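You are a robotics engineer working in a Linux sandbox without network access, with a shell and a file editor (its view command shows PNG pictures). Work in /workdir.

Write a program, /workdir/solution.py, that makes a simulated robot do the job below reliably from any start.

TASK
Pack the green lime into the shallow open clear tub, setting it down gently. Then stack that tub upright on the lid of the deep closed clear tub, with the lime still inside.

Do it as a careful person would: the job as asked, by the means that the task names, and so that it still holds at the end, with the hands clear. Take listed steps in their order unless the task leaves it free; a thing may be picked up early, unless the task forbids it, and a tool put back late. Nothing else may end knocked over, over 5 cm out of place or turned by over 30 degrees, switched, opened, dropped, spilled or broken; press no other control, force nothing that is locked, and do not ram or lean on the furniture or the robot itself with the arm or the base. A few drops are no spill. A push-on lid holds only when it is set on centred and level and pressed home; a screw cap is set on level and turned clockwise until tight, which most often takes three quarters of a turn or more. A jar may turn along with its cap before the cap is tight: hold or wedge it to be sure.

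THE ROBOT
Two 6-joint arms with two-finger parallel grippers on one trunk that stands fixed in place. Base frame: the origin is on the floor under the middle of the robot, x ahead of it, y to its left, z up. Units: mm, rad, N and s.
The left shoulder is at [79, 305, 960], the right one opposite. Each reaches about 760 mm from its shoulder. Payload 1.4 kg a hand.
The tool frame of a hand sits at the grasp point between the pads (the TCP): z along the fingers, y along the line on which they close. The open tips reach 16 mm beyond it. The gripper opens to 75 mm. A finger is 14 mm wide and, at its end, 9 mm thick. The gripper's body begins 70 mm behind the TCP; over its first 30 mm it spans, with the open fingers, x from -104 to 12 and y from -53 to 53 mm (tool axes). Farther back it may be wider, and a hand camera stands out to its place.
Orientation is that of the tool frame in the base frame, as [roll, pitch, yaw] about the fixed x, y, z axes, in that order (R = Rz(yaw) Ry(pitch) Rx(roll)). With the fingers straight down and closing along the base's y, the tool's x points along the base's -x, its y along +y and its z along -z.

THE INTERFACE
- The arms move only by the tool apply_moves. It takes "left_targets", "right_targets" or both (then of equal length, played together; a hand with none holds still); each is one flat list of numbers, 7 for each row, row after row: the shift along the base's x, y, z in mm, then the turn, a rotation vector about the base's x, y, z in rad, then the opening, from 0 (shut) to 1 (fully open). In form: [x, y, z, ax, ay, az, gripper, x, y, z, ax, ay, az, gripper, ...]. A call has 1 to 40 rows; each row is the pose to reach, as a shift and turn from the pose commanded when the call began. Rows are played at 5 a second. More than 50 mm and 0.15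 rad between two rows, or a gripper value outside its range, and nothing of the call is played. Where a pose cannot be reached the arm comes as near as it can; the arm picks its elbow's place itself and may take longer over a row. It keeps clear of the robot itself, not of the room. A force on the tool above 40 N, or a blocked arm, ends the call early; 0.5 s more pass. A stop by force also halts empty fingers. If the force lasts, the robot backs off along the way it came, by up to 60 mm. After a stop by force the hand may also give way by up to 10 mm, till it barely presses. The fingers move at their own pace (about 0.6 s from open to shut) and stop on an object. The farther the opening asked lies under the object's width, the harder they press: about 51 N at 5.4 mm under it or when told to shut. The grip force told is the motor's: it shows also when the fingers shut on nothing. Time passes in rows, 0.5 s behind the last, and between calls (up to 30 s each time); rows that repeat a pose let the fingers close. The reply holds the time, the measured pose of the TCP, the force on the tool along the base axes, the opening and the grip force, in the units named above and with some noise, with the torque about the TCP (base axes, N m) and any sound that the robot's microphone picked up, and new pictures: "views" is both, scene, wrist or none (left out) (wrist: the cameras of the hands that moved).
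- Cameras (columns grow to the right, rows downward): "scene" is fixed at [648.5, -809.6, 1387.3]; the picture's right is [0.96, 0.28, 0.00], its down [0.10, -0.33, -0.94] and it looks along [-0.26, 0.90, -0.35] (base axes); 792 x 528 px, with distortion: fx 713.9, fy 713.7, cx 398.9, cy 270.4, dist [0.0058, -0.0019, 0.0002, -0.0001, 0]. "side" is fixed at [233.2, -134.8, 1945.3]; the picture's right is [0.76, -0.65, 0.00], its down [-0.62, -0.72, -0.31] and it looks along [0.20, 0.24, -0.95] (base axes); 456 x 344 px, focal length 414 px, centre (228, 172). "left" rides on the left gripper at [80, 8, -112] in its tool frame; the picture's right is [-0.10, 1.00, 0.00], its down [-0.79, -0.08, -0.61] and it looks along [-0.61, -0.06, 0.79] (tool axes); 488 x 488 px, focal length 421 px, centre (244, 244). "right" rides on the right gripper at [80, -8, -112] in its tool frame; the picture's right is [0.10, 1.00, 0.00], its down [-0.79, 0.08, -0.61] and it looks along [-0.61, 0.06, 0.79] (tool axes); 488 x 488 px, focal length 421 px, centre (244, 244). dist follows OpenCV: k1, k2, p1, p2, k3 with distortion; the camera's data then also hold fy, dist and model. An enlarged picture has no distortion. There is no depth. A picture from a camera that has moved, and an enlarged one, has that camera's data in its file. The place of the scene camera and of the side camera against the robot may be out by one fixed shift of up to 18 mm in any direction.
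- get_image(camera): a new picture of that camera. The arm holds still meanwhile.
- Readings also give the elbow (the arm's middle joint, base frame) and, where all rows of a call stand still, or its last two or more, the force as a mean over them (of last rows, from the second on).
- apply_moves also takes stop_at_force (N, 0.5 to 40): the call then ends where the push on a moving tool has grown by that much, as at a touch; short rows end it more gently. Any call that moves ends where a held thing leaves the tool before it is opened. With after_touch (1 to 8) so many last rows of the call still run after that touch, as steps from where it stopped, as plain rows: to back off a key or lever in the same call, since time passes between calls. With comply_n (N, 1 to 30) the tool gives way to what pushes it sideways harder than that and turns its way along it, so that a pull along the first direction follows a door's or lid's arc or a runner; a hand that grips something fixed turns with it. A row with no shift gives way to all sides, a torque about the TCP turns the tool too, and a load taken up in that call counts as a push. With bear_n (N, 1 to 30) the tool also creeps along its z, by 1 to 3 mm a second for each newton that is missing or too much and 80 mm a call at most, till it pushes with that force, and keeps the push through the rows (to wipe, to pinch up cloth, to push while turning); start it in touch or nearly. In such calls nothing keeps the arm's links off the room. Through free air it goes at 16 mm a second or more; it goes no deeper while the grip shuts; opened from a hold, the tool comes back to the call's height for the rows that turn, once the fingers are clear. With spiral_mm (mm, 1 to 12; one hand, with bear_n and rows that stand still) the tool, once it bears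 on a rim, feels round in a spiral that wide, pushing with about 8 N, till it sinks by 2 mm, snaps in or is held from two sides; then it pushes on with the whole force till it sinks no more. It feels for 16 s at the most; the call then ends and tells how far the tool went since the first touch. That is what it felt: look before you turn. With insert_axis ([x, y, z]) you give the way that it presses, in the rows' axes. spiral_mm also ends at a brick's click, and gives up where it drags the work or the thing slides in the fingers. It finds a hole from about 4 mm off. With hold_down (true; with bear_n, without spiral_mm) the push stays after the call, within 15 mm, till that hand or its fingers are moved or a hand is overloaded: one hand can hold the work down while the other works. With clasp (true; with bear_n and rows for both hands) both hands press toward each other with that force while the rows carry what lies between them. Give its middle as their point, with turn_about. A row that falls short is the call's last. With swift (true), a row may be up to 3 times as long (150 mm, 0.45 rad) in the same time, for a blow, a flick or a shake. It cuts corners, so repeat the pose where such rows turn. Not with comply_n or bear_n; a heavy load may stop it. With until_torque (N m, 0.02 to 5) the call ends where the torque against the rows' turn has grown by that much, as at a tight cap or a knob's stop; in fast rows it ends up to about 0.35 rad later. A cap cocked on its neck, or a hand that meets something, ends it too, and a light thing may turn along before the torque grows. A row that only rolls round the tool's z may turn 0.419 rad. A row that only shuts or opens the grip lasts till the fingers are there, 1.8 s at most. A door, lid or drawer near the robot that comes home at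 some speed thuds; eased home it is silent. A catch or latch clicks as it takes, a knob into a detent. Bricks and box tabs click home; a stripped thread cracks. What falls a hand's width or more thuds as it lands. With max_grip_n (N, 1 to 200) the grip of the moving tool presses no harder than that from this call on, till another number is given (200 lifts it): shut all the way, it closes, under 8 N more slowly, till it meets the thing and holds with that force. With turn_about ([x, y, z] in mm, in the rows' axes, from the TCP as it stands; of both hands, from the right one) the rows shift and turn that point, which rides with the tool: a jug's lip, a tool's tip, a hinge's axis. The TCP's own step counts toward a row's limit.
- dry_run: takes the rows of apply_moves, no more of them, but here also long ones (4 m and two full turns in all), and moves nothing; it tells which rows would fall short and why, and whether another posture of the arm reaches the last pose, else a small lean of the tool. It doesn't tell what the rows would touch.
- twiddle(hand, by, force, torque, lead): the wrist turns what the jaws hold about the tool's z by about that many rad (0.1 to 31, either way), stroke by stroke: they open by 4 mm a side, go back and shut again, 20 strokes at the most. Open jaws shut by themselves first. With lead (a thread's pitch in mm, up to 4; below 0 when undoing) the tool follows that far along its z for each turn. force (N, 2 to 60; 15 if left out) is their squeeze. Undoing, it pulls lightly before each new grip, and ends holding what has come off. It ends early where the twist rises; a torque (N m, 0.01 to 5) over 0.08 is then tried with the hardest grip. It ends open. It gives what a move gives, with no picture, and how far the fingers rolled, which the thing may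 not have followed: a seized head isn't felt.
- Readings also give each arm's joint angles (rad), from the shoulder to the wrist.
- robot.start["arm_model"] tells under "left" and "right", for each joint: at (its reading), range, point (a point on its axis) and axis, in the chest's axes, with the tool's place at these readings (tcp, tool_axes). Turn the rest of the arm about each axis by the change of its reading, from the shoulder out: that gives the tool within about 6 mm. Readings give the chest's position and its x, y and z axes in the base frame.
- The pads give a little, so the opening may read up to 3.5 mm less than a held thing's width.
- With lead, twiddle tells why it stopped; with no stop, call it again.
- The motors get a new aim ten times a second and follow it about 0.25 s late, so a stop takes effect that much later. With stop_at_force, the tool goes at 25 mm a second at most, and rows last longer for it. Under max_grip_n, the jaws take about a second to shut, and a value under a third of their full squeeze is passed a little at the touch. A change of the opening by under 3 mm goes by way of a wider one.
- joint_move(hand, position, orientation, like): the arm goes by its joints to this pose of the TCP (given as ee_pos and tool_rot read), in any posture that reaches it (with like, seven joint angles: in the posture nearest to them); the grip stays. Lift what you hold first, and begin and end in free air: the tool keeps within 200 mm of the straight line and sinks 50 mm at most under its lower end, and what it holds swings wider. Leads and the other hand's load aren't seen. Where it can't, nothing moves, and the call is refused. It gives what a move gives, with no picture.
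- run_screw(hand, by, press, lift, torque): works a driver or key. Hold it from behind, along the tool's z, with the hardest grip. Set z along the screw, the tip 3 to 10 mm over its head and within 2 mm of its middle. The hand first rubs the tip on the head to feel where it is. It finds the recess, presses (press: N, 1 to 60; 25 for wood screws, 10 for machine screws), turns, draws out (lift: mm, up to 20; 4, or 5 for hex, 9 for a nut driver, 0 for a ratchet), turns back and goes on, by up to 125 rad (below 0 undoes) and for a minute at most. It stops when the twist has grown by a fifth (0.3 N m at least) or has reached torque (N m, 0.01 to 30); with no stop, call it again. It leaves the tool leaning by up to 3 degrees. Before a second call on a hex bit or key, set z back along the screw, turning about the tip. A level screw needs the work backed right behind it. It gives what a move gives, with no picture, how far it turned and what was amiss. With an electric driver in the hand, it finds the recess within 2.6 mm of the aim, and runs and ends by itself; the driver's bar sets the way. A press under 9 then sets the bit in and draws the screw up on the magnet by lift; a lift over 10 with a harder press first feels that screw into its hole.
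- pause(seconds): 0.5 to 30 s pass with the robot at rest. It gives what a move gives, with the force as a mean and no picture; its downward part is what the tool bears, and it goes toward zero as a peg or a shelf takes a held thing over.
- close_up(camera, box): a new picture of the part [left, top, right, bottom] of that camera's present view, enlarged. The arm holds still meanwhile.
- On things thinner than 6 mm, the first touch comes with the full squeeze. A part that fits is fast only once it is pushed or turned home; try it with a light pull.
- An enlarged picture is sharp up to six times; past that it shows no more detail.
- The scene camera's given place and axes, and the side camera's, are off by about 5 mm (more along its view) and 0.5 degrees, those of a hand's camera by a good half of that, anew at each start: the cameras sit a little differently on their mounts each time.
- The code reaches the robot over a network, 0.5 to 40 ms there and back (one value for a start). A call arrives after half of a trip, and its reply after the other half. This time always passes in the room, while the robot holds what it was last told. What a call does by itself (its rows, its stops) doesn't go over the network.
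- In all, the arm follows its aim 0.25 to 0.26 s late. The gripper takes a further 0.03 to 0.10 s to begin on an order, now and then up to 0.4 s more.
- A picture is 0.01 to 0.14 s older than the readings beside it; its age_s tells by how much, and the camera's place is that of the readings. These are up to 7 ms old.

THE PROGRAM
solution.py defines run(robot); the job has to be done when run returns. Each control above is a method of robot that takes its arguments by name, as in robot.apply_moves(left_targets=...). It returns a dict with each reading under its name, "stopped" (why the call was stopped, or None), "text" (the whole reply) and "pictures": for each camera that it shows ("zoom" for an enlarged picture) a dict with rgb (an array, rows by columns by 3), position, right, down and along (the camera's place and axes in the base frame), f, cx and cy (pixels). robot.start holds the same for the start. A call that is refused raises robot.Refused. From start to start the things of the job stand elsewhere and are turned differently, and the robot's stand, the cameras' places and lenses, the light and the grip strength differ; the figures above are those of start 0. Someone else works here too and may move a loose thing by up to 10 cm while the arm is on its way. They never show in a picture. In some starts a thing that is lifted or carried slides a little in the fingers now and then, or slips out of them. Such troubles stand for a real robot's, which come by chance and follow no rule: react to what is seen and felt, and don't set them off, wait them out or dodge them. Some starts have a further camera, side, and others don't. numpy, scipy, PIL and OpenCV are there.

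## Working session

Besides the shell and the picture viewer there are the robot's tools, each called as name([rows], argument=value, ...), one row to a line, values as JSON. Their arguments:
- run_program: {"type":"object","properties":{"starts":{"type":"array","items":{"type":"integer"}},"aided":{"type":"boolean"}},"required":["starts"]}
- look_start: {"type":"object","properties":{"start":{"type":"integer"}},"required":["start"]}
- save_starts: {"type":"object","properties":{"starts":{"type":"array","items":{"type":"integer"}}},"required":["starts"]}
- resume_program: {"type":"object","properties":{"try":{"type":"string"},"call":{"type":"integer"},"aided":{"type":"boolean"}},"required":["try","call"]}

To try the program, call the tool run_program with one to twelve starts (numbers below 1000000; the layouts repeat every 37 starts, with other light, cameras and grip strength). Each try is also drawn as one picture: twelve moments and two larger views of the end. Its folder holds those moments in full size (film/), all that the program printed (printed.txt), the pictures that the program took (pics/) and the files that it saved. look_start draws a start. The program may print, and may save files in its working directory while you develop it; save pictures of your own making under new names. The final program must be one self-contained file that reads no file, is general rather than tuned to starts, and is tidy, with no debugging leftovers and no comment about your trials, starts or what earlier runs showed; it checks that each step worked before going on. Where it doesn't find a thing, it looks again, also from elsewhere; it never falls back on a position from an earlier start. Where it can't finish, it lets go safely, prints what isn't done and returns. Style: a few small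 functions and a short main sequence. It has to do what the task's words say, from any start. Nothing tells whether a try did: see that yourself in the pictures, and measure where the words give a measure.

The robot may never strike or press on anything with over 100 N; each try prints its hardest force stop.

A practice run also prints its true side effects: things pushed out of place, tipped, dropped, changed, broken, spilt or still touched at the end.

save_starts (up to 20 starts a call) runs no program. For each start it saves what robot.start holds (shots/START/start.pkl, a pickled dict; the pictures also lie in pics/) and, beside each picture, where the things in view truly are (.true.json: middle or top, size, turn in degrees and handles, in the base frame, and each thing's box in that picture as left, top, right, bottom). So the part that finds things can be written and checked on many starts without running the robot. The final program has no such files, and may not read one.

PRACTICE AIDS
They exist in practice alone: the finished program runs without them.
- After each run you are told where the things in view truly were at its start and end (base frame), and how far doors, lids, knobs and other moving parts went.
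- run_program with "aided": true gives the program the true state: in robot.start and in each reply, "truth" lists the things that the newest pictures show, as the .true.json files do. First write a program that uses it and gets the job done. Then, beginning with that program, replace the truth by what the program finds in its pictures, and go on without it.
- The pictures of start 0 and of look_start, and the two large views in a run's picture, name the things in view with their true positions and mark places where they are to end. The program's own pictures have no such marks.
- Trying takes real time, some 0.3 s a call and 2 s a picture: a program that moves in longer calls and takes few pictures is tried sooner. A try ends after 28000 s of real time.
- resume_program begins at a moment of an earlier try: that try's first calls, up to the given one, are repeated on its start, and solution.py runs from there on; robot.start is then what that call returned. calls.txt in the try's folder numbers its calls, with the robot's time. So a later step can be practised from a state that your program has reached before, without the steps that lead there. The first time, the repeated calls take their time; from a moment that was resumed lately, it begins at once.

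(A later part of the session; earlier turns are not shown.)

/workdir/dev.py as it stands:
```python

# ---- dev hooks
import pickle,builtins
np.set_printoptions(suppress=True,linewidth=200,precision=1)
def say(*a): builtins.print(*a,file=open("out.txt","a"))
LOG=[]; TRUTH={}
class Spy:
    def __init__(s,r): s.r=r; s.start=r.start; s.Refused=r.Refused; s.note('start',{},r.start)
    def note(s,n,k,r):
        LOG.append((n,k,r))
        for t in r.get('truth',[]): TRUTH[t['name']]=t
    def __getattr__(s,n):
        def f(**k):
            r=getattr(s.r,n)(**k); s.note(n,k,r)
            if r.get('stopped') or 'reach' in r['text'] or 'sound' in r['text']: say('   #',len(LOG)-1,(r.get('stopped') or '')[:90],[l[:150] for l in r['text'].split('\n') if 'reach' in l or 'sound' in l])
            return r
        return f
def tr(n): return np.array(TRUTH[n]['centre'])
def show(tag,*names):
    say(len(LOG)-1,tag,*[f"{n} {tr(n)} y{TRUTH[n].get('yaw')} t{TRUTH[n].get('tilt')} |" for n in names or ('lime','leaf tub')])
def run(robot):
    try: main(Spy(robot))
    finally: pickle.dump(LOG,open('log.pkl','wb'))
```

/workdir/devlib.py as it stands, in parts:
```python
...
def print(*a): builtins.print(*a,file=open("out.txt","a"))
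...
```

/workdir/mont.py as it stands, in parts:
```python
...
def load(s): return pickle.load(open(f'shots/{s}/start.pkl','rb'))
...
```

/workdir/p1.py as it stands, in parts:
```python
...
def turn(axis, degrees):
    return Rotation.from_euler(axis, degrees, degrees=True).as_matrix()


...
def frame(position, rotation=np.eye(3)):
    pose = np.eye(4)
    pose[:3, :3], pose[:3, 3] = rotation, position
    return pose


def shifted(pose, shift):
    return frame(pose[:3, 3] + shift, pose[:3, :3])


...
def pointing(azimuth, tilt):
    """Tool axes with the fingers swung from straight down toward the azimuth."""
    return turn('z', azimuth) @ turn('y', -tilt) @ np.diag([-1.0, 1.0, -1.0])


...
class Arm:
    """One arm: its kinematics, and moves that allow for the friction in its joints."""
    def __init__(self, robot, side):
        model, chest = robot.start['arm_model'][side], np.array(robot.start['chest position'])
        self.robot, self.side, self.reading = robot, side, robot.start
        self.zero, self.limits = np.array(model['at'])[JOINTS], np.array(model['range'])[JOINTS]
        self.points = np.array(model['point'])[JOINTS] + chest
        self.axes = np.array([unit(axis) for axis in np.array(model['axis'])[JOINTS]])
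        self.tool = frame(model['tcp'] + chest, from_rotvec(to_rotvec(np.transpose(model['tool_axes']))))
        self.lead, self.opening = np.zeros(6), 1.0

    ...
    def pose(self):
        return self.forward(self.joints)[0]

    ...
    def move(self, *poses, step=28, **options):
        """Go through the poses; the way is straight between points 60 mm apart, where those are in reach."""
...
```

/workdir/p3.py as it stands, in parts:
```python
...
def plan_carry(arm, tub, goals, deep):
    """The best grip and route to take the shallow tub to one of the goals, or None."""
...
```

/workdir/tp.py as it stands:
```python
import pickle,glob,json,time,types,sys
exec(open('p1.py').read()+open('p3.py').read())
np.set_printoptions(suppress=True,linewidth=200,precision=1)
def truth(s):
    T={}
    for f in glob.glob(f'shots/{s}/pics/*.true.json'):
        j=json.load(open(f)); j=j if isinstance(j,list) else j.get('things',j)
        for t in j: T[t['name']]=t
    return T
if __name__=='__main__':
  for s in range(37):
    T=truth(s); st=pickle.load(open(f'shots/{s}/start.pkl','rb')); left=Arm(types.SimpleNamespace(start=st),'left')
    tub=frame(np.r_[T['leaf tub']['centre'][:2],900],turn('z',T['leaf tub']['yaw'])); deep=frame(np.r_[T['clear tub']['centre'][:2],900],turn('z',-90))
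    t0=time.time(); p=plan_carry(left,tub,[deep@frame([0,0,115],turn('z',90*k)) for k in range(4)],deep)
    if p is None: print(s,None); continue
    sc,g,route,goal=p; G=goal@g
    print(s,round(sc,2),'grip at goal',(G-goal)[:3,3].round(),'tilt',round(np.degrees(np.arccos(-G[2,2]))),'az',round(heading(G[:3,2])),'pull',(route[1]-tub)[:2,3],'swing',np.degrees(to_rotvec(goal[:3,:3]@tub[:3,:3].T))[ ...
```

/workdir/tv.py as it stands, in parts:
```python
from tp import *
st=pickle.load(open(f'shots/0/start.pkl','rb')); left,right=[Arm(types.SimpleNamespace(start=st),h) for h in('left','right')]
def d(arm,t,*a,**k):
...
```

run_program(starts=[2,3,4,5,10,11,12,13], aided=true)

```text
start 2: the program ran to its end; ended at 100 s after 67 calls; force stops 0; side effects: none; picture: runs/011_start2/film.png
truly, at the start (base frame, mm): lime middle [654.0, -348.0, 923.0], turned -159.0 degrees; leaf tub middle [561.0, -111.0, 932.0], turned -104.0 degrees; tub lid middle [590.0, 280.0, 1006.0], turned -90.0 degrees; clear tub middle [590.0, 280.0, 950.0], turned -90.0 degrees; chicory leaf middle [553.0, 620.0, 907.0], turned -88.0 degrees; cloth drawer middle [627.0, 38.0, 731.0], slid to 0.0 (shut 0.0, open 380.0); baking drawer middle [627.0, 572.0, 731.0], slid to 0.0 (shut 0.0, open 380.0)
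truly, at the end (base frame, mm): lime middle [592.0, 280.0, 1042.0], turned -118.0 degrees; leaf tub middle [593.0, 282.0, 1047.0], turned -89.0 degrees; tub lid middle [590.0, 280.0, 1006.0], turned -90.0 degrees; dial middle [800.0, -80.0, 948.0], turned to 0.0 degrees (shut 0.0, open 355.0); kitchen timer middle [800.0, -80.0, 917.0], turned -90.0 degrees; clear tub middle [590.0, 280.0, 950.0], turned -90.0 degrees; hard cheese middle [766.0, -202.0, 918.0], turned -75.0 degrees; stewed tomato middle [873.0, 43.0, 915.0], turned -63.0 degrees; stewed tomato middle [896.0, 5.0, 916.0], turned 0.0 degrees; tomato dish middle [895.0, 30.0, 916.0], turned -90.0 degrees; cloth drawer middle [627.0, 38.0, 731.0], slid to 0.0 (shut 0.0, open 380.0); stewed tomato middle [917.0, 43.0, 917.0], turned 148.0 degrees; chicory leaf middle [553.0, 620.0, 907.0], turned -88.0 degrees
truly, parts that move: cloth drawer slides from 0 (shut) to 380 (open) mm: 0 at the start, 0 to 0 on the way, 0 at the end; baking drawer slides from 0 (shut) to 380 (open) mm: 0 at the start, 0 to 0 on the way, 0 at the end; dial turns from 0 (shut) to 355 (open) degrees: 0 at the start, 0 to 0 on the way, 0 at the end

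start 3: the program ran to its end; ended at 96 s after 67 calls; force stops 0; side effects: none; picture: runs/011_start3/film.png
truly, at the start (base frame, mm): lime middle [580.0, -266.0, 923.0], turned 150.0 degrees; leaf tub middle [540.0, -37.0, 932.0], turned 118.0 degrees; tub lid middle [540.0, 330.0, 1006.0], turned -90.0 degrees; clear tub middle [540.0, 330.0, 950.0], turned -90.0 degrees; cloth drawer middle [577.0, 88.0, 731.0], slid to 0.0 (shut 0.0, open 380.0); sponge middle [715.0, -420.0, 916.0]; chicory leaf middle [503.0, 670.0, 907.0], turned -88.0 degrees; hard cheese middle [716.0, -152.0, 918.0], turned -75.0 degrees
truly, at the end (base frame, mm): lime middle [540.0, 326.0, 1042.0], turned 153.0 degrees; leaf tub middle [539.0, 327.0, 1047.0], turned 92.0 degrees; tub lid middle [540.0, 330.0, 1006.0], turned -90.0 degrees; clear tub middle [540.0, 330.0, 950.0], turned -90.0 degrees; dial middle [750.0, -30.0, 948.0], turned to 0.0 degrees (shut 0.0, open 355.0); kitchen timer middle [750.0, -30.0, 917.0], turned -90.0 degrees; hard cheese middle [716.0, -152.0, 918.0], turned -75.0 degrees; stewed tomato middle [823.0, 93.0, 915.0], turned -63.0 degrees; stewed tomato middle [846.0, 55.0, 916.0], turned 0.0 degrees; tomato dish middle [845.0, 80.0, 916.0], turned -90.0 degrees; stewed tomato middle [867.0, 93.0, 917.0], turned 148.0 degrees
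truly, parts that move: cloth drawer slides from 0 (shut) to 380 (open) mm: 0 at the start, 0 to 0 on the way, 0 at the end; dial turns from 0 (shut) to 355 (open) degrees: 0 at the start, 0 to 0 on the way, 0 at the end

start 4: the program crashed; ended at 53 s after 39 calls; force stops 0; side effects: none; picture: runs/011_start4/film.png
truly, at the start (base frame, mm): lime middle [493.0, -172.0, 923.0], turned 120.0 degrees; leaf tub middle [581.0, 16.0, 932.0], turned -160.0 degrees; tub lid middle [590.0, 280.0, 1006.0], turned -90.0 degrees; clear tub middle [590.0, 280.0, 950.0], turned -90.0 degrees; chicory leaf middle [553.0, 620.0, 907.0], turned -88.0 degrees; cloth drawer middle [627.0, 38.0, 731.0], slid to 0.0 (shut 0.0, open 380.0); baking drawer middle [627.0, 572.0, 731.0], slid to 0.0 (shut 0.0, open 380.0)
truly, at the end (base frame, mm): lime middle [584.0, 22.0, 927.0], turned 139.0 degrees; leaf tub middle [581.0, 16.0, 932.0], turned -160.0 degrees; tub lid middle [590.0, 280.0, 1006.0], turned -90.0 degrees; clear tub middle [590.0, 280.0, 950.0], turned -90.0 degrees; cloth drawer middle [627.0, 38.0, 731.0], slid to 0.0 (shut 0.0, open 380.0); dial middle [800.0, -80.0, 948.0], turned to 0.0 degrees (shut 0.0, open 355.0); kitchen timer middle [800.0, -80.0, 917.0], turned -90.0 degrees; stewed tomato middle [873.0, 43.0, 915.0], turned -63.0 degrees; hard cheese middle [766.0, -202.0, 918.0], turned -75.0 degrees; tomato dish middle [895.0, 30.0, 916.0], turned -90.0 degrees; stewed tomato middle [896.0, 5.0, 916.0], turned 0.0 degrees; wooden board middle [860.0, 290.0, 911.0], turned -90.0 degrees; stewed tomato middle [917.0, 43.0, 917.0], turned 148.0 degrees
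truly, parts that move: cloth drawer slides from 0 (shut) to 380 (open) mm: 0 at the start, 0 to 0 on the way, 0 at the end; baking drawer slides from 0 (shut) to 380 (open) mm: 0 at the start, 0 to 0 on the way, 0 at the end; dial turns from 0 (shut) to 355 (open) degrees: 0 at the start, 0 to 0 on the way, 0 at the end
Traceback (most recent call last):
  File "solution.py", line 272, in run
    try: main(Spy(robot))
         ~~~~^^^^^^^^^^^^
  File "solution.py", line 305, in main
    left.move(left.reaching(np.r_[pre[:2,3],1060]),pre); pic(left,'pregrasp'); left.move(G,step=12); left.grip(0); see(f'grip {left.gap}')
    ~~~~~~~~~^^^^^^^^^^^^^^^^^^^^^^^^^^^^^^^^^^^^^^^^^^
  File "solution.py", line 142, in move
    raise Trouble(f'the {self.side} hand cannot reach that far')
<run_path>.Trouble: the left hand cannot reach that far

start 5: the program ran to its end; ended at 91 s after 67 calls; force stops 0; side effects: none; picture: runs/011_start5/film.png
truly, at the start (base frame, mm): lime middle [615.0, -263.0, 923.0], turned -111.0 degrees; leaf tub middle [482.0, -53.0, 932.0], turned 24.0 degrees; tub lid middle [540.0, 230.0, 1006.0], turned -90.0 degrees; clear tub middle [540.0, 230.0, 950.0], turned -90.0 degrees; baking drawer middle [577.0, 522.0, 731.0], slid to 0.0 (shut 0.0, open 380.0); chicory leaf middle [583.0, 570.0, 906.0], turned -88.0 degrees; hard cheese middle [716.0, -252.0, 918.0], turned -75.0 degrees; cloth drawer middle [577.0, -12.0, 731.0], slid to 0.0 (shut 0.0, open 380.0)
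truly, at the end (base frame, mm): lime middle [542.0, 230.0, 1042.0], turned -109.0 degrees; leaf tub middle [542.0, 230.0, 1047.0], turned 1.0 degrees; tub lid middle [540.0, 230.0, 1006.0], turned -90.0 degrees; clear tub middle [540.0, 230.0, 950.0], turned -90.0 degrees; dial middle [750.0, -130.0, 948.0], turned to 0.0 degrees (shut 0.0, open 355.0); kitchen timer middle [750.0, -130.0, 917.0], turned -90.0 degrees; hard cheese middle [716.0, -252.0, 918.0], turned -75.0 degrees; chicory leaf middle [503.0, 570.0, 907.0], turned -88.0 degrees; stewed tomato middle [823.0, -7.0, 915.0], turned -63.0 degrees; stewed tomato middle [846.0, -45.0, 916.0], turned 0.0 degrees; tomato dish middle [845.0, -20.0, 916.0], turned -90.0 degrees; stewed tomato middle [867.0, -7.0, 917.0], turned 148.0 degrees; cloth drawer middle [577.0, -12.0, 731.0], slid to 0.0 (shut 0.0, open 380.0); chicory leaf middle [583.0, 570.0, 906.0], turned -88.0 degrees
truly, parts that move: baking drawer slides from 0 (shut) to 380 (open) mm: 0 at the start, 0 to 0 on the way, 0 at the end; cloth drawer slides from 0 (shut) to 380 (open) mm: 0 at the start, 0 to 0 on the way, 0 at the end; dial turns from 0 (shut) to 355 (open) degrees: 0 at the start, 0 to 0 on the way, 0 at the end

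start 10: the program ran to its end; ended at 94 s after 67 calls; force stops 0; side effects: none; picture: runs/011_start10/film.png
truly, at the start (base frame, mm): lime middle [519.0, -473.0, 923.0], turned -46.0 degrees; leaf tub middle [522.0, 4.0, 932.0], turned 9.0 degrees; tub lid middle [540.0, 230.0, 1006.0], turned -90.0 degrees; clear tub middle [540.0, 230.0, 950.0], turned -90.0 degrees; chicory leaf middle [503.0, 570.0, 907.0], turned -88.0 degrees; baking drawer middle [577.0, 522.0, 731.0], slid to 0.0 (shut 0.0, open 380.0); sponge middle [715.0, -520.0, 916.0]; low dariole mould middle [674.0, -768.0, 922.0], turned -90.0 degrees; cloth drawer middle [577.0, -12.0, 731.0], slid to 0.0 (shut 0.0, open 380.0)
truly, at the end (base frame, mm): lime middle [546.0, 231.0, 1042.0], turned 2.0 degrees; leaf tub middle [543.0, 234.0, 1047.0], turned 4.0 degrees; tub lid middle [541.0, 233.0, 1006.0], turned -90.0 degrees; clear tub middle [540.0, 231.0, 950.0], turned -90.0 degrees; dial middle [750.0, -130.0, 948.0], turned to 0.0 degrees (shut 0.0, open 355.0); kitchen timer middle [750.0, -130.0, 917.0], turned -90.0 degrees; hard cheese middle [716.0, -252.0, 918.0], turned -75.0 degrees; chicory leaf middle [503.0, 570.0, 907.0], turned -88.0 degrees; stewed tomato middle [823.0, -7.0, 915.0], turned -63.0 degrees; stewed tomato middle [846.0, -45.0, 916.0], turned 0.0 degrees; tomato dish middle [845.0, -20.0, 916.0], turned -90.0 degrees; stewed tomato middle [867.0, -7.0, 917.0], turned 148.0 degrees; chicory leaf middle [583.0, 570.0, 906.0], turned -88.0 degrees
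truly, parts that move: baking drawer slides from 0 (shut) to 380 (open) mm: 0 at the start, 0 to 0 on the way, 0 at the end; cloth drawer slides from 0 (shut) to 380 (open) mm: 0 at the start, 0 to 0 on the way, 0 at the end; dial turns from 0 (shut) to 355 (open) degrees: 0 at the start, 0 to 0 on the way, 0 at the end; plating tongs leg turns from 0 (shut) to 8 (open) degrees: -0 at the start, -0 to -0 on the way, -0 at the end

start 11: the program crashed; ended at 78 s after 53 calls; force stops 0; side effects: leaf tub was dropped, not set down; picture: runs/011_start11/film.png
truly, at the start (base frame, mm): lime middle [488.0, -403.0, 923.0], turned -170.0 degrees; leaf tub middle [496.0, -121.0, 932.0], turned 146.0 degrees; tub lid middle [540.0, 280.0, 1006.0], turned -90.0 degrees; clear tub middle [540.0, 280.0, 950.0], turned -90.0 degrees; chicory leaf middle [503.0, 620.0, 907.0], turned -88.0 degrees; cloth drawer middle [577.0, 38.0, 731.0], slid to 0.0 (shut 0.0, open 380.0); baking drawer middle [577.0, 572.0, 731.0], slid to 0.0 (shut 0.0, open 380.0); low dariole mould middle [674.0, -718.0, 922.0], turned -90.0 degrees; steel kitchen scale middle [533.0, -911.0, 910.0], turned -70.0 degrees; chicory leaf middle [583.0, 620.0, 906.0], turned -88.0 degrees; sponge middle [715.0, -470.0, 916.0]
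truly, at the end (base frame, mm): lime middle [479.0, -105.0, 927.0], turned -79.0 degrees; leaf tub middle [511.0, -108.0, 932.0], turned 158.0 degrees; tub lid middle [540.0, 280.0, 1006.0], turned -90.0 degrees; dial middle [750.0, -80.0, 948.0], turned to 0.0 degrees (shut 0.0, open 355.0); kitchen timer middle [750.0, -80.0, 917.0], turned -90.0 degrees; hard cheese middle [716.0, -202.0, 918.0], turned -75.0 degrees; stewed tomato middle [823.0, 43.0, 915.0], turned -63.0 degrees; stewed tomato middle [846.0, 5.0, 916.0], turned 0.0 degrees; tomato dish middle [845.0, 30.0, 916.0], turned -90.0 degrees; clear tub middle [540.0, 280.0, 950.0], turned -90.0 degrees; stewed tomato middle [867.0, 43.0, 917.0], turned 148.0 degrees; cloth drawer middle [577.0, 38.0, 731.0], slid to 0.0 (shut 0.0, open 380.0)
truly, parts that move: cloth drawer slides from 0 (shut) to 380 (open) mm: 0 at the start, 0 to 0 on the way, 0 at the end; baking drawer slides from 0 (shut) to 380 (open) mm: 0 at the start, 0 to 0 on the way, 0 at the end; dial turns from 0 (shut) to 355 (open) degrees: 0 at the start, 0 to 0 on the way, 0 at the end
Traceback (most recent call last):
  File "solution.py", line 272, in run
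    try: main(Spy(robot))
         ~~~~^^^^^^^^^^^^
  File "solution.py", line 313, in main
    P=shifted(left.pose,np.r_[(deep[:3,3]-com)[:2]+[dx,0],1047.5+6-tr('leaf tub')[2]]); left.move(P); see('hover'); pic(right,'observe low'); robot.close_up(camera='right',box=[70,0,410,340])
                                                                                        ~~~~~~~~~^^^
  File "solution.py", line 142, in move
    raise Trouble(f'the {self.side} hand cannot reach that far')
<run_path>.Trouble: the left hand cannot reach that far

start 12: the program ran to its end; ended at 99 s after 67 calls; force stops 0; side effects: none; picture: runs/011_start12/film.png
truly, at the start (base frame, mm): lime middle [636.0, -279.0, 923.0], turned -15.0 degrees; leaf tub middle [545.0, 2.0, 932.0], turned -135.0 degrees; tub lid middle [590.0, 280.0, 1006.0], turned -90.0 degrees; clear tub middle [590.0, 280.0, 950.0], turned -90.0 degrees; chicory leaf middle [553.0, 620.0, 907.0], turned -88.0 degrees; cloth drawer middle [627.0, 38.0, 731.0], slid to 0.0 (shut 0.0, open 380.0); baking drawer middle [627.0, 572.0, 731.0], slid to 0.0 (shut 0.0, open 380.0)
truly, at the end (base frame, mm): lime middle [593.0, 277.0, 1042.0], turned -26.0 degrees; leaf tub middle [591.0, 275.0, 1047.0], turned 180.0 degrees; tub lid middle [590.0, 280.0, 1006.0], turned -90.0 degrees; dial middle [800.0, -80.0, 948.0], turned to 0.0 degrees (shut 0.0, open 355.0); kitchen timer middle [800.0, -80.0, 917.0], turned -90.0 degrees; clear tub middle [590.0, 280.0, 950.0], turned -90.0 degrees; hard cheese middle [766.0, -202.0, 918.0], turned -75.0 degrees; stewed tomato middle [873.0, 43.0, 915.0], turned -63.0 degrees; stewed tomato middle [896.0, 5.0, 916.0], turned 0.0 degrees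; tomato dish middle [895.0, 30.0, 916.0], turned -90.0 degrees; stewed tomato middle [917.0, 43.0, 917.0], turned 148.0 degrees; chicory leaf middle [553.0, 620.0, 907.0], turned -88.0 degrees
truly, parts that move: cloth drawer slides from 0 (shut) to 380 (open) mm: 0 at the start, 0 to 0 on the way, 0 at the end; baking drawer slides from 0 (shut) to 380 (open) mm: 0 at the start, 0 to 0 on the way, 0 at the end; dial turns from 0 (shut) to 355 (open) degrees: 0 at the start, 0 to 0 on the way, 0 at the end

start 13: the program ran to its end; ended at 94 s after 67 calls; force stops 0; side effects: none; picture: runs/011_start13/film.png
truly, at the start (base frame, mm): lime middle [422.0, -309.0, 923.0], turned 77.0 degrees; leaf tub middle [533.0, 76.0, 932.0], turned -164.0 degrees; tub lid middle [540.0, 280.0, 1006.0], turned -90.0 degrees; clear tub middle [540.0, 280.0, 950.0], turned -90.0 degrees; chicory leaf middle [503.0, 620.0, 907.0], turned -88.0 degrees; cloth drawer middle [577.0, 38.0, 731.0], slid to 0.0 (shut 0.0, open 380.0); baking drawer middle [577.0, 572.0, 731.0], slid to 0.0 (shut 0.0, open 380.0); chicory leaf middle [583.0, 620.0, 906.0], turned -88.0 degrees; sponge middle [715.0, -470.0, 916.0]
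truly, at the end (base frame, mm): lime middle [534.0, 286.0, 1042.0], turned 162.0 degrees; leaf tub middle [528.0, 281.0, 1047.0], turned -116.0 degrees; tub lid middle [540.0, 280.0, 1006.0], turned -90.0 degrees; clear tub middle [540.0, 280.0, 950.0], turned -90.0 degrees; dial middle [750.0, -80.0, 948.0], turned to 0.0 degrees (shut 0.0, open 355.0); kitchen timer middle [750.0, -80.0, 917.0], turned -90.0 degrees; hard cheese middle [716.0, -202.0, 918.0], turned -75.0 degrees; stewed tomato middle [823.0, 43.0, 915.0], turned -63.0 degrees; stewed tomato middle [846.0, 5.0, 916.0], turned 0.0 degrees; tomato dish middle [845.0, 30.0, 916.0], turned -90.0 degrees; chicory leaf middle [503.0, 620.0, 907.0], turned -88.0 degrees; stewed tomato middle [867.0, 43.0, 917.0], turned 148.0 degrees
truly, parts that move: cloth drawer slides from 0 (shut) to 380 (open) mm: 0 at the start, 0 to 0 on the way, 0 at the end; baking drawer slides from 0 (shut) to 380 (open) mm: 0 at the start, 0 to 0 on the way, 0 at the end; dial turns from 0 (shut) to 355 (open) degrees: 0 at the start, 0 to 0 on the way, 0 at the end
```

```bash
cd /workdir; for d in runs/011*; do echo $d; grep "#\|touch\|open\|over 1\|end" $d/out.txt; done
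```

```text
runs/011_start10
31 touch 6.2 lime [526.   1. 927.] y11.0 t3 | leaf tub [522.   4. 932.] y9.0 t0 |
33 open lime [527.  -1. 927.] y12.0 t0 | leaf tub [523.   1. 932.] y10.0 t0 |
49 over 12.5 lime [ 548.  226. 1085.] y2.0 t5 | leaf tub [ 545.  229. 1090.] y3.0 t5 |
66 end lime [ 546.  231. 1042.] y2.0 t2 | leaf tub [ 543.  234. 1047.] y4.0 t2 |
runs/011_start11
31 touch 5.4 lime [ 498. -122.  928.] y-138.0 t1 | leaf tub [ 497. -121.  932.] y146.0 t0 |
33 open lime [ 498. -121.  927.] y-138.0 t0 | leaf tub [ 497. -121.  932.] y146.0 t0 |
   # 48 stopped in row 13 (left hand): the held thing left the tool; the commanded pose is now the []
   # 50  ['right hand out of reach, approached as far as the arm can: row 23 (row 23: the arm would meet the other arm; short by 4.0 mm and 0.017 rad)']
runs/011_start12
31 touch 6.1 lime [546.   5. 928.] y19.0 t5 | leaf tub [545.   2. 932.] y-135.0 t0 |
33 open lime [546.   4. 927.] y19.0 t0 | leaf tub [544.   3. 932.] y-135.0 t0 |
49 over 12.6 lime [ 592.  282. 1065.] y-27.0 t6 | leaf tub [ 590.  281. 1070.] y180.0 t6 |
66 end lime [ 593.  277. 1042.] y-26.0 t2 | leaf tub [ 591.  275. 1047.] y180.0 t2 |
runs/011_start13
31 touch 12.5 lime [536.  73. 934.] y117.0 t8 | leaf tub [533.  76. 932.] y-164.0 t0 |
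33 open lime [540.  74. 927.] y115.0 t0 | leaf tub [533.  75. 932.] y-164.0 t0 |
49 over 12.7 lime [ 557.  277. 1090.] y-173.0 t5 | leaf tub [ 554.  271. 1095.] y-91.0 t5 |
66 end lime [ 534.  286. 1042.] y162.0 t9 | leaf tub [ 528.  281. 1047.] y-116.0 t9 |
runs/011_start2
31 touch 5.6 lime [ 560. -112.  928.] y-133.0 t3 | leaf tub [ 561. -111.  932.] y-104.0 t0 |
33 open lime [ 559. -112.  927.] y-134.0 t0 | leaf tub [ 561. -111.  932.] y-104.0 t0 |
49 over 12.7 lime [ 594.  276. 1090.] y-119.0 t3 | leaf tub [ 596.  278. 1095.] y-90.0 t3 |
66 end lime [ 592.  280. 1042.] y-118.0 t2 | leaf tub [ 593.  282. 1047.] y-89.0 t2 |
runs/011_start3
31 touch 5.0 lime [541. -37. 927.] y179.0 t2 | leaf tub [540. -37. 932.] y118.0 t0 |
33 open lime [541. -37. 927.] y180.0 t0 | leaf tub [540. -37. 932.] y118.0 t0 |
49 over 12.8 lime [ 542.  330. 1048.] y153.0 t3 | leaf tub [ 541.  331. 1053.] y92.0 t3 |
66 end lime [ 540.  326. 1042.] y153.0 t2 | leaf tub [ 539.  327. 1047.] y92.0 t2 |
runs/011_start4
31 touch 5.4 lime [583.  21. 927.] y138.0 t3 | leaf tub [581.  16. 932.] y-160.0 t0 |
33 open lime [584.  22. 927.] y139.0 t0 | leaf tub [581.  16. 932.] y-160.0 t0 |
runs/011_start5
31 touch 4.8 lime [483. -53. 927.] y-86.0 t2 | leaf tub [482. -53. 932.] y24.0 t0 |
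33 open lime [482. -53. 927.] y-87.0 t0 | leaf tub [482. -53. 932.] y24.0 t0 |
49 over 12.5 lime [ 542.  230. 1088.] y-110.0 t4 | leaf tub [ 542.  230. 1093.] y1.0 t4 |
66 end lime [ 542.  230. 1042.] y-109.0 t2 | leaf tub [ 542.  230. 1047.] y1.0 t2 |
```

```bash
cd /workdir; cat > t.py <<'E'
from tp import *
for run in ['011_start3','011_start12','010_start0','011_start2','011_start11']:
    log=pickle.load(open(f'runs/{run}/log.pkl','rb')); print(run); T={}
    for i,(n,k,r) in enumerate(log):
        for t in r.get('truth',[]): T[t['name']]=t
        if 42<=i<=49 or i in (55,56,57):
            if n=='apply_moves' and 'left_targets' in k: print(' ',i,'cmd',np.array(k['left_targets'][-7:-4]),len(k['left_targets'])//7,'pos',r['left_ee_pos'],'F',r['left_contact_force'],r['left_finger_gap'],(r['stopped'] or '')[:50])
            elif k.get('camera')=='side': print('     tub',T['leaf tub']['centre'],T['leaf tub']['tilt'])
E
python t.py
```

```text
011_start3
  42 cmd [ 59.7  11.5 -34.1] 8 pos [530.3, 43.3, 943.6] F [-4.1, 3.5, 0.4] 41.1 
  43 cmd [0. 0. 0.] 5 pos [533.6, 41.1, 945.9] F [-2.3, 1.1, 0.1] 12.9 
     tub [541.0, -40.0, 933.0] 0
  45 cmd [-7.2  0.7 41.2] 6 pos [525.2, 45.0, 967.6] F [1.2, -0.1, -2.6] 12.8 
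     tub [539.0, -40.0, 933.0] 0
  48 cmd [ 44.4 363.9 111.5] 32 pos [569.0, 409.2, 1084.7] F [-5.9, -3.1, -5.6] 12.8 
     tub [541.0, 331.0, 1053.0] 3
     tub [541.0, 330.0, 1054.0] 3
011_start12
  42 cmd [ 47.6  30.4 -48. ] 8 pos [516.4, 71.6, 943.2] F [0.1, -0.7, 2.0] 40.9 
  43 cmd [0. 0. 0.] 5 pos [516.6, 71.8, 941.2] F [-2.4, 2.4, 0.4] 12.6 
     tub [541.0, 4.0, 933.0] 0
  45 cmd [-1.1 -2.6 51.1] 7 pos [509.6, 74.6, 969.6] F [0.7, 1.5, -3.9] 12.5 
     tub [535.0, 8.0, 957.0] 3
  48 cmd [109.3 276.4 109.5] 31 pos [623.2, 349.0, 1085.9] F [-6.3, -1.7, -6.2] 12.6 
     tub [590.0, 281.0, 1070.0] 6
     tub [590.0, 281.0, 1049.0] 4
010_start0
  42 cmd [ 54.4 -21.4 -43.8] 8 pos [597.8, 59.5, 945.9] F [-0.9, 0.0, 0.2] 41.3 
  43 cmd [0. 0. 0.] 5 pos [598.8, 59.5, 946.7] F [0.7, -0.9, 1.8] 12.9 
     tub [552.0, -17.0, 933.0] 0
  45 cmd [-4.1  4.  30.1] 5 pos [591.2, 64.6, 952.0] F [-0.3, -0.4, -3.2] 12.9 
     tub [544.0, -12.0, 937.0] 4
  48 cmd [-78.2 288.2 121. ] 29 pos [514.9, 355.2, 1078.0] F [3.6, 0.6, 0.0] 12.9 
     tub [480.0, 279.0, 1061.0] 3
     tub [491.0, 284.0, 1055.0] 3
  57 cmd [-7.   0.6 -8.3] 6 pos [525.5, 361.5, 1065.0] F [4.1, 2.0, 1.1] 12.9 
011_start2
  42 cmd [ 47.1 -25.8 -55.9] 8 pos [604.2, -43.6, 936.9] F [-8.1, 4.7, -0.7] 41.1 
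  43 cmd [0. 0. 0.] 5 pos [605.0, -44.2, 939.0] F [-1.5, 0.6, 0.6] 12.8 
     tub [563.0, -104.0, 933.0] 0
  45 cmd [ 0.2 -3.2 37.3] 7 pos [601.2, -39.3, 954.2] F [-7.4, 4.3, -3.8] 12.8 
     tub [562.0, -97.0, 946.0] 4
  48 cmd [ 18.2 397.2 137.2] 35 pos [621.1, 353.4, 1097.6] F [-6.6, -2.1, -5.8] 12.7 
     tub [596.0, 278.0, 1095.0] 3
     tub [590.0, 278.0, 1053.0] 3
011_start11
  42 cmd [ 41.  -45.3 -42.6] 8 pos [563.8, -84.0, 948.4] F [-6.2, 4.4, -0.5] 41.0 
  43 cmd [0. 0. 0.] 5 pos [563.8, -86.1, 949.4] F [-1.0, 0.7, 1.2] 12.6 
     tub [501.0, -116.0, 932.0] 0
  45 cmd [ 1.8  5.3 31.3] 6 pos [560.4, -77.2, 961.1] F [-4.9, 3.1, -3.6] 12.6 
     tub [498.0, -108.0, 939.0] 4
  48 cmd [ 13.4 411.7 126.8] 40 pos [541.1, -62.8, 1100.6] F [-3.1, 2.0, 0.5] 0.0 stopped in row 13 (left hand): the held thing left
     tub [511.0, -108.0, 932.0] 0
```

View /workdir/runs/011_start13/film.png

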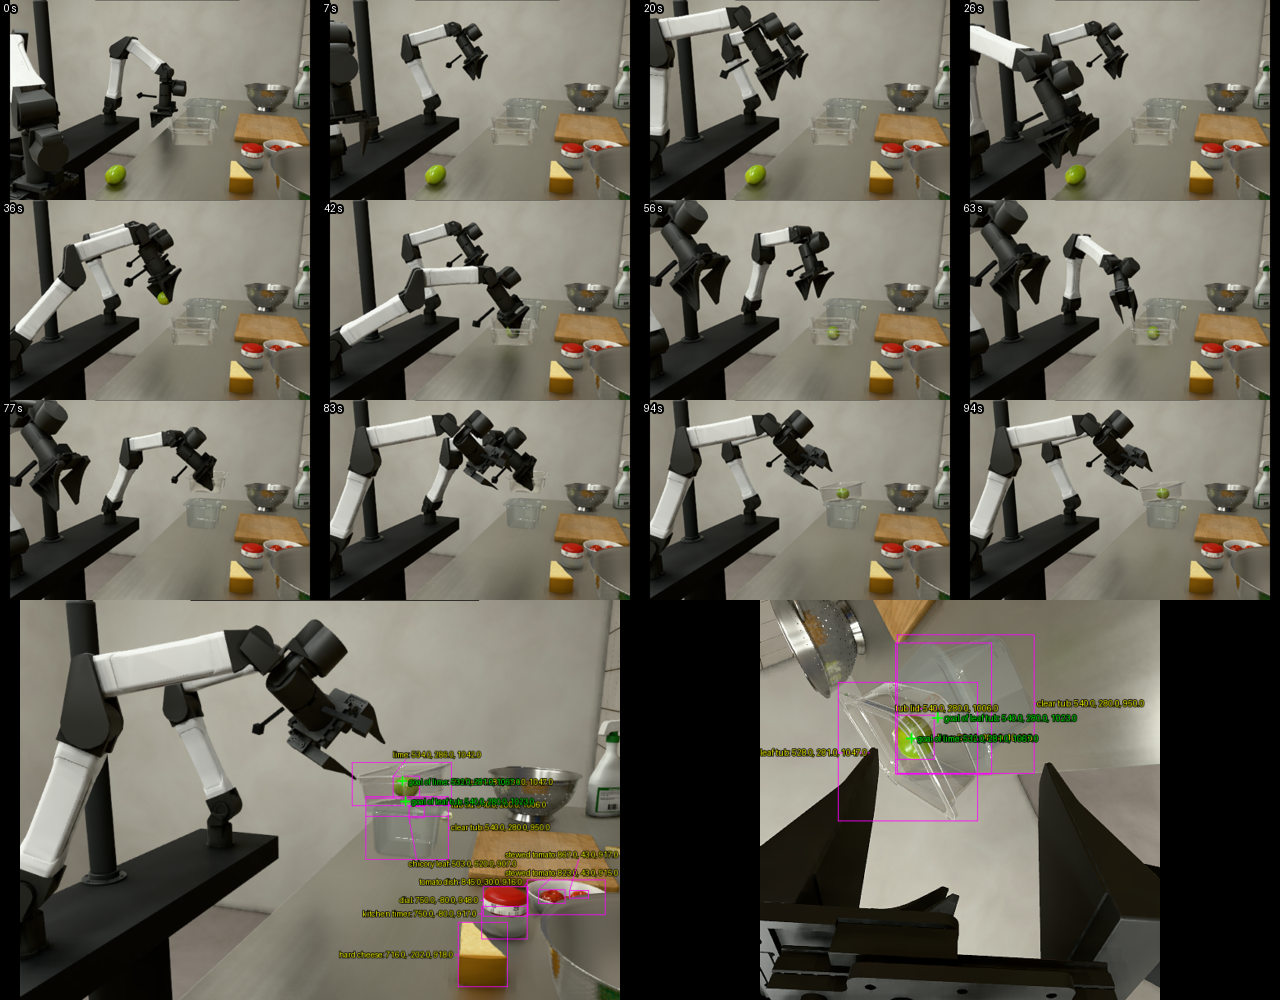

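```bash
cd /workdir; tail -7 runs/011_start13/out.txt; cat > e7.py <<'E'
def main(robot):
    left=Arm(robot,'left'); left.opening=0
    P=left.pose
    def see(tag):
        robot.get_image(camera='side'); c=tr('leaf tub'); say(tag,left.gap,'rel',c-left.pose[:3,3],'z',c[2],TRUTH['leaf tub']['tilt'],left.reading['left_contact_force'],left.reading['time'])
    see('start')
    for k in range(3):
        for z in (25,50,75,100,60,30):
            left.move(shifted(P,[-.2*z,.1*z,z]),step=18); see(z)
            if left.gap<5: return
E
cat p1.py p3.py dev.py e7.py > solution.py; sed -n 43,47p runs/011_start11/calls.txt | cut -c1-150; python -c "
import pickle; l=pickle.load(open('runs/011_start11/log.pkl','rb')); print(l[48][2]['text'][:600]); print(l[43][2].keys())"
```

```text
46 lift 12.7 lime [530.  79. 944.] y114.0 t4 | leaf tub [523.  79. 950.] y-164.0 t4 |
49 over 12.7 lime [ 557.  277. 1090.] y-173.0 t5 | leaf tub [ 554.  271. 1095.] y-91.0 t5 |
53 before lime [ 557.  277. 1090.] y-173.0 t5 | leaf tub [ 554.  271. 1095.] y-91.0 t5 |
55 hover lime [ 540.  286. 1047.] y-173.0 t5 | leaf tub [ 537.  279. 1052.] y-91.0 t5 |
59 down 0 lag 5.3 lime [ 543.  285. 1045.] y-172.0 t5 | leaf tub [ 540.  278. 1050.] y-91.0 t5 |
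61 released lime [ 542.  283. 1042.] y-171.0 t1 | leaf tub [ 539.  276. 1047.] y-89.0 t1 |
66 end lime [ 534.  286. 1042.] y162.0 t9 | leaf tub [ 528.  281. 1047.] y-116.0 t9 |
43 67.4 s apply_moves
44 67.4 s get_image
45 69.2 s apply_moves
46 69.2 s get_image
47 69.2 s get_image
time: 72.3
left_ee_pos: [541.1, -62.8, 1100.6]
left_tool_rot: [-2.663, 0.919, 2.969]
left_contact_force: [-3.1, 2.0, 0.5]
left_ft_torque: [-0.01, 0.0, -0.02]
left_finger_gap: 0.0
left_grasp_force: 31.6
left_joint angles: [0.592, 0.747, 0.0, 0.606, 0.792, 1.436, 0.251]
left_elbow: [224.7, 189.5, 1151.7]
right_ee_pos: [299.1, -329.8, 1110.3]
right_tool_rot: [-3.142, 0.672, -3.138]
right_contact_force: [0.6, 0.5, -1.2]
right_ft_torque: [0.0, 0.0, 0.01]
right_finger_gap: 74.8
right_grasp_force: 0.1
right_joint angles: [-0.175, -0.435, 0.0, 1.719, 1.192, 1.461, -0.141]
right_elbow: [-29.5, -286.4, 
dict_keys(['stopped', 'text', 'time', 'left_ee_pos', 'left_tool_rot', 'left_contact_force', 'left_mean force', 'left_ft_torque', 'left_finger_gap', 'left_grasp_force', 'left_joint angles', 'left_elbow', 'right_ee_pos', 'right_tool_rot', 'right_contact_force', 'right_mean force', 'right_ft_torque', 'right_finger_gap', 'right_grasp_force', 'right_joint angles', 'right_elbow', "left joints allow a turn about the tool's z of", 'chest position', 'chest axes', 'truth', 'pictures'])
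```

```bash
cd /workdir; python - <<'E'
import pickle
st=pickle.load(open('shots/0/start.pkl','rb'))
s=open('dev.py').read()
s=s.replace("class Spy:","MODEL="+repr(st['arm_model'])+"\nclass Spy:").replace("s.start=r.start; s.Refused","s.start=dict(r.start); s.start.setdefault('arm_model',MODEL); s.Refused")
open('dev.py','w').write(s)
E
cat p1.py p3.py dev.py e7.py > solution.py
```

```text
(no output)
```

resume_program(try="runs/011_start11", call=43, aided=true)

```text
start 11: the program ran to its end; ended at 92 s after 37 calls; force stops 0; side effects: leaf tub is still touched; picture: runs/012_start11/film.png
truly, at the start (base frame, mm): lime middle [488.0, -403.0, 923.0], turned -170.0 degrees; leaf tub middle [496.0, -121.0, 932.0], turned 146.0 degrees; tub lid middle [540.0, 280.0, 1006.0], turned -90.0 degrees; clear tub middle [540.0, 280.0, 950.0], turned -90.0 degrees; chicory leaf middle [503.0, 620.0, 907.0], turned -88.0 degrees; cloth drawer middle [577.0, 38.0, 731.0], slid to 0.0 (shut 0.0, open 380.0); baking drawer middle [577.0, 572.0, 731.0], slid to 0.0 (shut 0.0, open 380.0); low dariole mould middle [674.0, -718.0, 922.0], turned -90.0 degrees; steel kitchen scale middle [533.0, -911.0, 910.0], turned -70.0 degrees; chicory leaf middle [583.0, 620.0, 906.0], turned -88.0 degrees; sponge middle [715.0, -470.0, 916.0]
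truly, at the end (base frame, mm): lime middle [498.0, -112.0, 951.0], turned -138.0 degrees; leaf tub middle [494.0, -113.0, 956.0], turned 147.0 degrees; tub lid middle [540.0, 280.0, 1006.0], turned -90.0 degrees; dial middle [750.0, -80.0, 948.0], turned to 0.0 degrees (shut 0.0, open 355.0); kitchen timer middle [750.0, -80.0, 917.0], turned -90.0 degrees; hard cheese middle [716.0, -202.0, 918.0], turned -75.0 degrees; cloth drawer middle [577.0, 38.0, 731.0], slid to 0.0 (shut 0.0, open 380.0); stewed tomato middle [823.0, 43.0, 915.0], turned -63.0 degrees; stewed tomato middle [846.0, 5.0, 916.0], turned 0.0 degrees; tomato dish middle [845.0, 30.0, 916.0], turned -90.0 degrees; stewed tomato middle [867.0, 43.0, 917.0], turned 148.0 degrees; clear tub middle [540.0, 280.0, 950.0], turned -90.0 degrees; sponge middle [715.0, -470.0, 916.0]; measuring jug middle [990.0, -70.0, 972.0], turned 110.0 degrees; steel mixing bowl middle [910.0, -340.0, 962.0], turned -90.0 degrees; wooden board middle [810.0, 290.0, 911.0], turned -90.0 degrees
truly, parts that move: cloth drawer slides from 0 (shut) to 380 (open) mm: 0 at the start, 0 to 0 on the way, 0 at the end; baking drawer slides from 0 (shut) to 380 (open) mm: 0 at the start, 0 to 0 on the way, 0 at the end; dial turns from 0 (shut) to 355 (open) degrees: 0 at the start, 0 to 0 on the way, 0 at the end
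```

resume_program(try="runs/011_start3", call=43, aided=true)

```text
start 3: the program ran to its end; ended at 73 s after 5 calls; force stops 0; side effects: none; picture: runs/013_start3/film.png
truly, at the start (base frame, mm): lime middle [580.0, -266.0, 923.0], turned 150.0 degrees; leaf tub middle [540.0, -37.0, 932.0], turned 118.0 degrees; tub lid middle [540.0, 330.0, 1006.0], turned -90.0 degrees; clear tub middle [540.0, 330.0, 950.0], turned -90.0 degrees; cloth drawer middle [577.0, 88.0, 731.0], slid to 0.0 (shut 0.0, open 380.0); sponge middle [715.0, -420.0, 916.0]; chicory leaf middle [503.0, 670.0, 907.0], turned -88.0 degrees; hard cheese middle [716.0, -152.0, 918.0], turned -75.0 degrees
truly, at the end (base frame, mm): lime middle [545.0, -54.0, 927.0], turned 178.0 degrees; leaf tub middle [547.0, -58.0, 932.0], turned 114.0 degrees; tub lid middle [540.0, 330.0, 1006.0], turned -90.0 degrees; dial middle [750.0, -30.0, 948.0], turned to 0.0 degrees (shut 0.0, open 355.0); kitchen timer middle [750.0, -30.0, 917.0], turned -90.0 degrees; cloth drawer middle [577.0, 88.0, 731.0], slid to 0.0 (shut 0.0, open 380.0); clear tub middle [540.0, 330.0, 950.0], turned -90.0 degrees; hard cheese middle [716.0, -152.0, 918.0], turned -75.0 degrees; stewed tomato middle [823.0, 93.0, 915.0], turned -63.0 degrees; stewed tomato middle [846.0, 55.0, 916.0], turned 0.0 degrees; tomato dish middle [845.0, 80.0, 916.0], turned -90.0 degrees; stewed tomato middle [867.0, 93.0, 917.0], turned 148.0 degrees; wooden board middle [810.0, 340.0, 911.0], turned -90.0 degrees
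truly, parts that move: cloth drawer slides from 0 (shut) to 380 (open) mm: 0 at the start, 0 to 0 on the way, 0 at the end; dial turns from 0 (shut) to 355 (open) degrees: 0 at the start, 0 to 0 on the way, 0 at the end
```

```bash
cd /workdir; for d in runs/012* runs/013*; do echo $d; cat $d/out.txt; done
```

```text
runs/012_start11
start 13.1 rel [-63.7 -28.6 -17.8] z 932.0 0 [-2.6, 1.7, 0.3] 67.4
25 13.1 rel [-62.8 -28.1 -15.7] z 937.0 3 [1.3, -1.1, -3.5] 68.8
50 13.1 rel [-61.8 -25.9 -25.8] z 968.0 6 [0.9, 0.4, -4.5] 70.3
75 13.1 rel [-61.7 -27.2 -25.5] z 1000.0 5 [-0.1, 0.0, -4.3] 71.7
100 13.1 rel [-61.5 -26.5 -25.8] z 1027.0 5 [0.4, 0.7, -3.7] 73.0
60 13.1 rel [-63.7 -29.1 -25. ] z 984.0 5 [1.5, -0.4, 0.3] 74.5
30 13.1 rel [-61.6 -26.7 -24. ] z 956.0 4 [0.2, 0.2, -0.1] 75.9
25 13.1 rel [-63.  -28.2 -25.3] z 948.0 5 [-6.6, 3.4, -3.4] 77.0
50 13.1 rel [-61.8 -27.1 -25.1] z 966.0 5 [0.3, 1.2, -4.9] 78.4
75 13.1 rel [-61.8 -25.8 -26.4] z 1005.0 5 [-1.2, 0.5, -4.6] 79.7
100 13.1 rel [-62.  -29.6 -25.6] z 1027.0 4 [-1.1, -0.2, -4.4] 81.0
60 13.1 rel [-62.9 -27.  -23.5] z 986.0 4 [0.9, 0.1, -0.4] 82.6
30 13.1 rel [-63.5 -28.5 -24.3] z 956.0 5 [-3.1, 2.2, -0.8] 83.9
25 13.1 rel [-63.5 -28.3 -25.7] z 948.0 5 [-2.2, 0.7, -0.7] 85.1
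50 13.1 rel [-62.3 -27.1 -26.5] z 968.0 4 [1.1, 0.1, -3.7] 86.4
75 13.1 rel [-62.5 -29.  -24.8] z 1005.0 4 [0.2, -1.0, -3.4] 87.7
100 13.1 rel [-60.8 -27.1 -25.7] z 1023.0 5 [1.7, -0.9, -3.2] 89.1
60 12.9 rel [-62.4 -29.2 -26. ] z 983.0 6 [2.4, -1.6, -0.5] 90.6
30 12.9 rel [-62.3 -30.1 -26.8] z 956.0 6 [0.3, -1.4, 0.2] 91.9
runs/013_start3
start 13.1 rel [  9.  -80.3 -10.7] z 933.0 0 [-4.2, 3.1, -0.2] 70.3
25 13.1 rel [  9.6 -78.4 -15.5] z 936.0 2 [1.4, -0.9, -4.0] 71.7
   # 4 stopped in row 5 (left hand): the held thing left the tool; the commanded pose is now the  []
50 0.3 rel [  20.1 -102.6  -74.7] z 932.0 0 [-1.4, 0.2, -0.6] 73.5
```

```bash
cd /workdir; cat > e7.py <<'E'
def main(robot):
    global WALL_LEAN
    left=Arm(robot,'left'); left.opening=0
    def tubpose(n,z=900): return frame(np.r_[tr(n)[:2],z],turn('z',TRUTH[n]['yaw']))
    def see(tag):
        robot.get_image(camera='side'); c=tr('leaf tub'); say(tag,left.gap,left.reading['left_grasp_force'],'rel',c-left.pose[:3,3],'z',c[2],TRUTH['leaf tub']['tilt'],left.reading['time'])
    see('start')
    for k in range(5):
        P=left.pose
        for z in (40,90):
            left.move(shifted(P,[-.2*z,.1*z,z]),step=18); see(z)
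            if left.gap<5: break
        else: left.move(shifted(P,[0,0,10]),P,step=12)
        left.grip(40); left.move(left.pose@frame([0,0,-60]),step=18); see('free')
        WALL_LEAN=(16,16,22,22,10)[k]
        tub,deep=tubpose('leaf tub'),tubpose('clear tub')
        _,grip,route,goal=plan_carry(left,tub,[deep@frame([0,0,115],turn('z',90*k)) for k in range(4)],deep)
        left.move(tub@grip@frame([0,0,-70])); left.move(tub@grip,step=12); left.grip(0); see(f'grip {WALL_LEAN}')
E
cat p1.py p3.py dev.py e7.py > solution.py
```

```text
(no output)
```

resume_program(try="runs/011_start3", call=43, aided=true)

```text
start 3: the program ran to its end; ended at 168 s after 61 calls; force stops 0; side effects: leaf tub is still touched; picture: runs/014_start3/film.png
truly, at the start (base frame, mm): lime middle [580.0, -266.0, 923.0], turned 150.0 degrees; leaf tub middle [540.0, -37.0, 932.0], turned 118.0 degrees; tub lid middle [540.0, 330.0, 1006.0], turned -90.0 degrees; clear tub middle [540.0, 330.0, 950.0], turned -90.0 degrees; cloth drawer middle [577.0, 88.0, 731.0], slid to 0.0 (shut 0.0, open 380.0); sponge middle [715.0, -420.0, 916.0]; chicory leaf middle [503.0, 670.0, 907.0], turned -88.0 degrees; hard cheese middle [716.0, -152.0, 918.0], turned -75.0 degrees
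truly, at the end (base frame, mm): lime middle [571.0, -75.0, 927.0], turned -165.0 degrees; leaf tub middle [578.0, -20.0, 932.0], turned 121.0 degrees; tub lid middle [540.0, 330.0, 1006.0], turned -90.0 degrees; dial middle [750.0, -30.0, 948.0], turned to 0.0 degrees (shut 0.0, open 355.0); kitchen timer middle [750.0, -30.0, 917.0], turned -90.0 degrees; stewed tomato middle [823.0, 93.0, 915.0], turned -63.0 degrees; clear tub middle [540.0, 330.0, 950.0], turned -90.0 degrees; hard cheese middle [716.0, -152.0, 918.0], turned -75.0 degrees; stewed tomato middle [846.0, 55.0, 916.0], turned 0.0 degrees; tomato dish middle [845.0, 80.0, 916.0], turned -90.0 degrees; stewed tomato middle [867.0, 93.0, 917.0], turned 148.0 degrees; wooden board middle [810.0, 340.0, 911.0], turned -90.0 degrees; measuring jug middle [990.0, -20.0, 972.0], turned 110.0 degrees
truly, parts that move: cloth drawer slides from 0 (shut) to 380 (open) mm: 0 at the start, 0 to 0 on the way, 0 at the end; dial turns from 0 (shut) to 355 (open) degrees: 0 at the start, 0 to 0 on the way, 0 at the end
```

```bash
cd /workdir; cat runs/014*/out.txt
```

```text
start 13.1 55.3 rel [  9.  -80.3 -10.7] z 933.0 0 70.3
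40 13.1 54.8 rel [  9.3 -78.7 -16.4] z 946.0 4 71.9
90 13.1 55.5 rel [ 10.3 -78.8 -13.2] z 1024.0 1 73.6
free 39.6 0.0 rel [ 50.6 -65.5 -59.7] z 932.0 0 79.8
grip 16 13.2 54.5 rel [  7.9 -80.9  -9.3] z 933.0 0 88.5
40 13.2 54.3 rel [  7.8 -78.4 -16.1] z 949.0 4 90.0
90 5.0 54.2 rel [-11.4 -45.8 -93.9] z 976.0 52 91.7
   # 18 stopped in row 13 (left hand): the arm was blocked; the commanded pose is now the measured []
free 40.1 0.1 rel [  38.7  -24.3 -143.5] z 932.0 0 99.0
grip 16 12.9 54.5 rel [ 11.7 -78.1  -7.6] z 933.0 0 108.5
40 12.9 55.0 rel [ 12.2 -75.8 -14.1] z 950.0 4 110.0
90 11.1 55.0 rel [ 11.1 -61.1 -73.2] z 965.0 29 111.8
free 39.3 0.2 rel [ 75.  -70.8 -54.5] z 932.0 0 118.2
grip 22 13.2 55.1 rel [ 14.2 -76.5 -10.3] z 933.0 1 129.0
40 13.2 55.1 rel [ 13.3 -75.1 -16.1] z 948.0 3 130.5
90 13.2 54.8 rel [ 14.4 -75.6 -11.3] z 1023.0 0 132.3
free 40.5 0.1 rel [ 54.7 -63.3 -63.8] z 932.0 0 138.6
grip 22 13.3 55.0 rel [  8.8 -79.6 -11.6] z 933.0 0 148.9
40 13.3 54.8 rel [  8.8 -77.  -16.4] z 948.0 4 150.4
90 13.3 55.6 rel [  8.8 -79.4 -13.1] z 1023.0 0 152.2
free 39.8 0.1 rel [ 50.5 -66.3 -64.8] z 932.0 0 158.5
grip 10 12.7 54.8 rel [ 14.4 -80.7  -8.5] z 932.0 0 167.6
```

```bash
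cd /workdir; cat > e7.py <<'E'
def main(robot):
    global WALL_LEAN
    left=Arm(robot,'left'); left.opening=0
    def tubpose(n,z=900): return frame(np.r_[tr(n)[:2],z],turn('z',TRUTH[n]['yaw']))
    def see():
        robot.get_image(camera='side'); c=tr('leaf tub'); return f"gap {left.gap} dz {c[2]-left.pose[2,3]:.0f} t{TRUTH['leaf tub']['tilt']} @{left.reading['time']} |"
    see(); home=tubpose('leaf tub')
    for k in range(15):
        left.grip(40); left.move(left.pose@frame([0,0,-60]),step=18); see()
        WALL_LEAN=(16,22,27)[k%3]
        tub,deep=tubpose('leaf tub'),tubpose('clear tub')
        rim=frame([0,0,0],turn('z',-90))@frame([0,82,64]); grip=rim@frame([0,0,0],turn('x',-WALL_LEAN)@pointing(0,50))@frame([0,0,37])
        left.move(tub@grip@frame([0,0,-70])); left.move(tub@grip,step=12); left.grip(0); o=[WALL_LEAN,see()]
        for z in (40,65,65,65):
            left.move(shifted(home@grip,[0,0,z]),step=18); o.append(see())
            if left.gap<5 or TRUTH['leaf tub']['tilt']>12: break
        else: left.move(shifted(home@grip,[0,0,10]),home@grip,step=12)
        say(*o)
E
cat p1.py p3.py dev.py e7.py > solution.py
```

```text
(no output)
```

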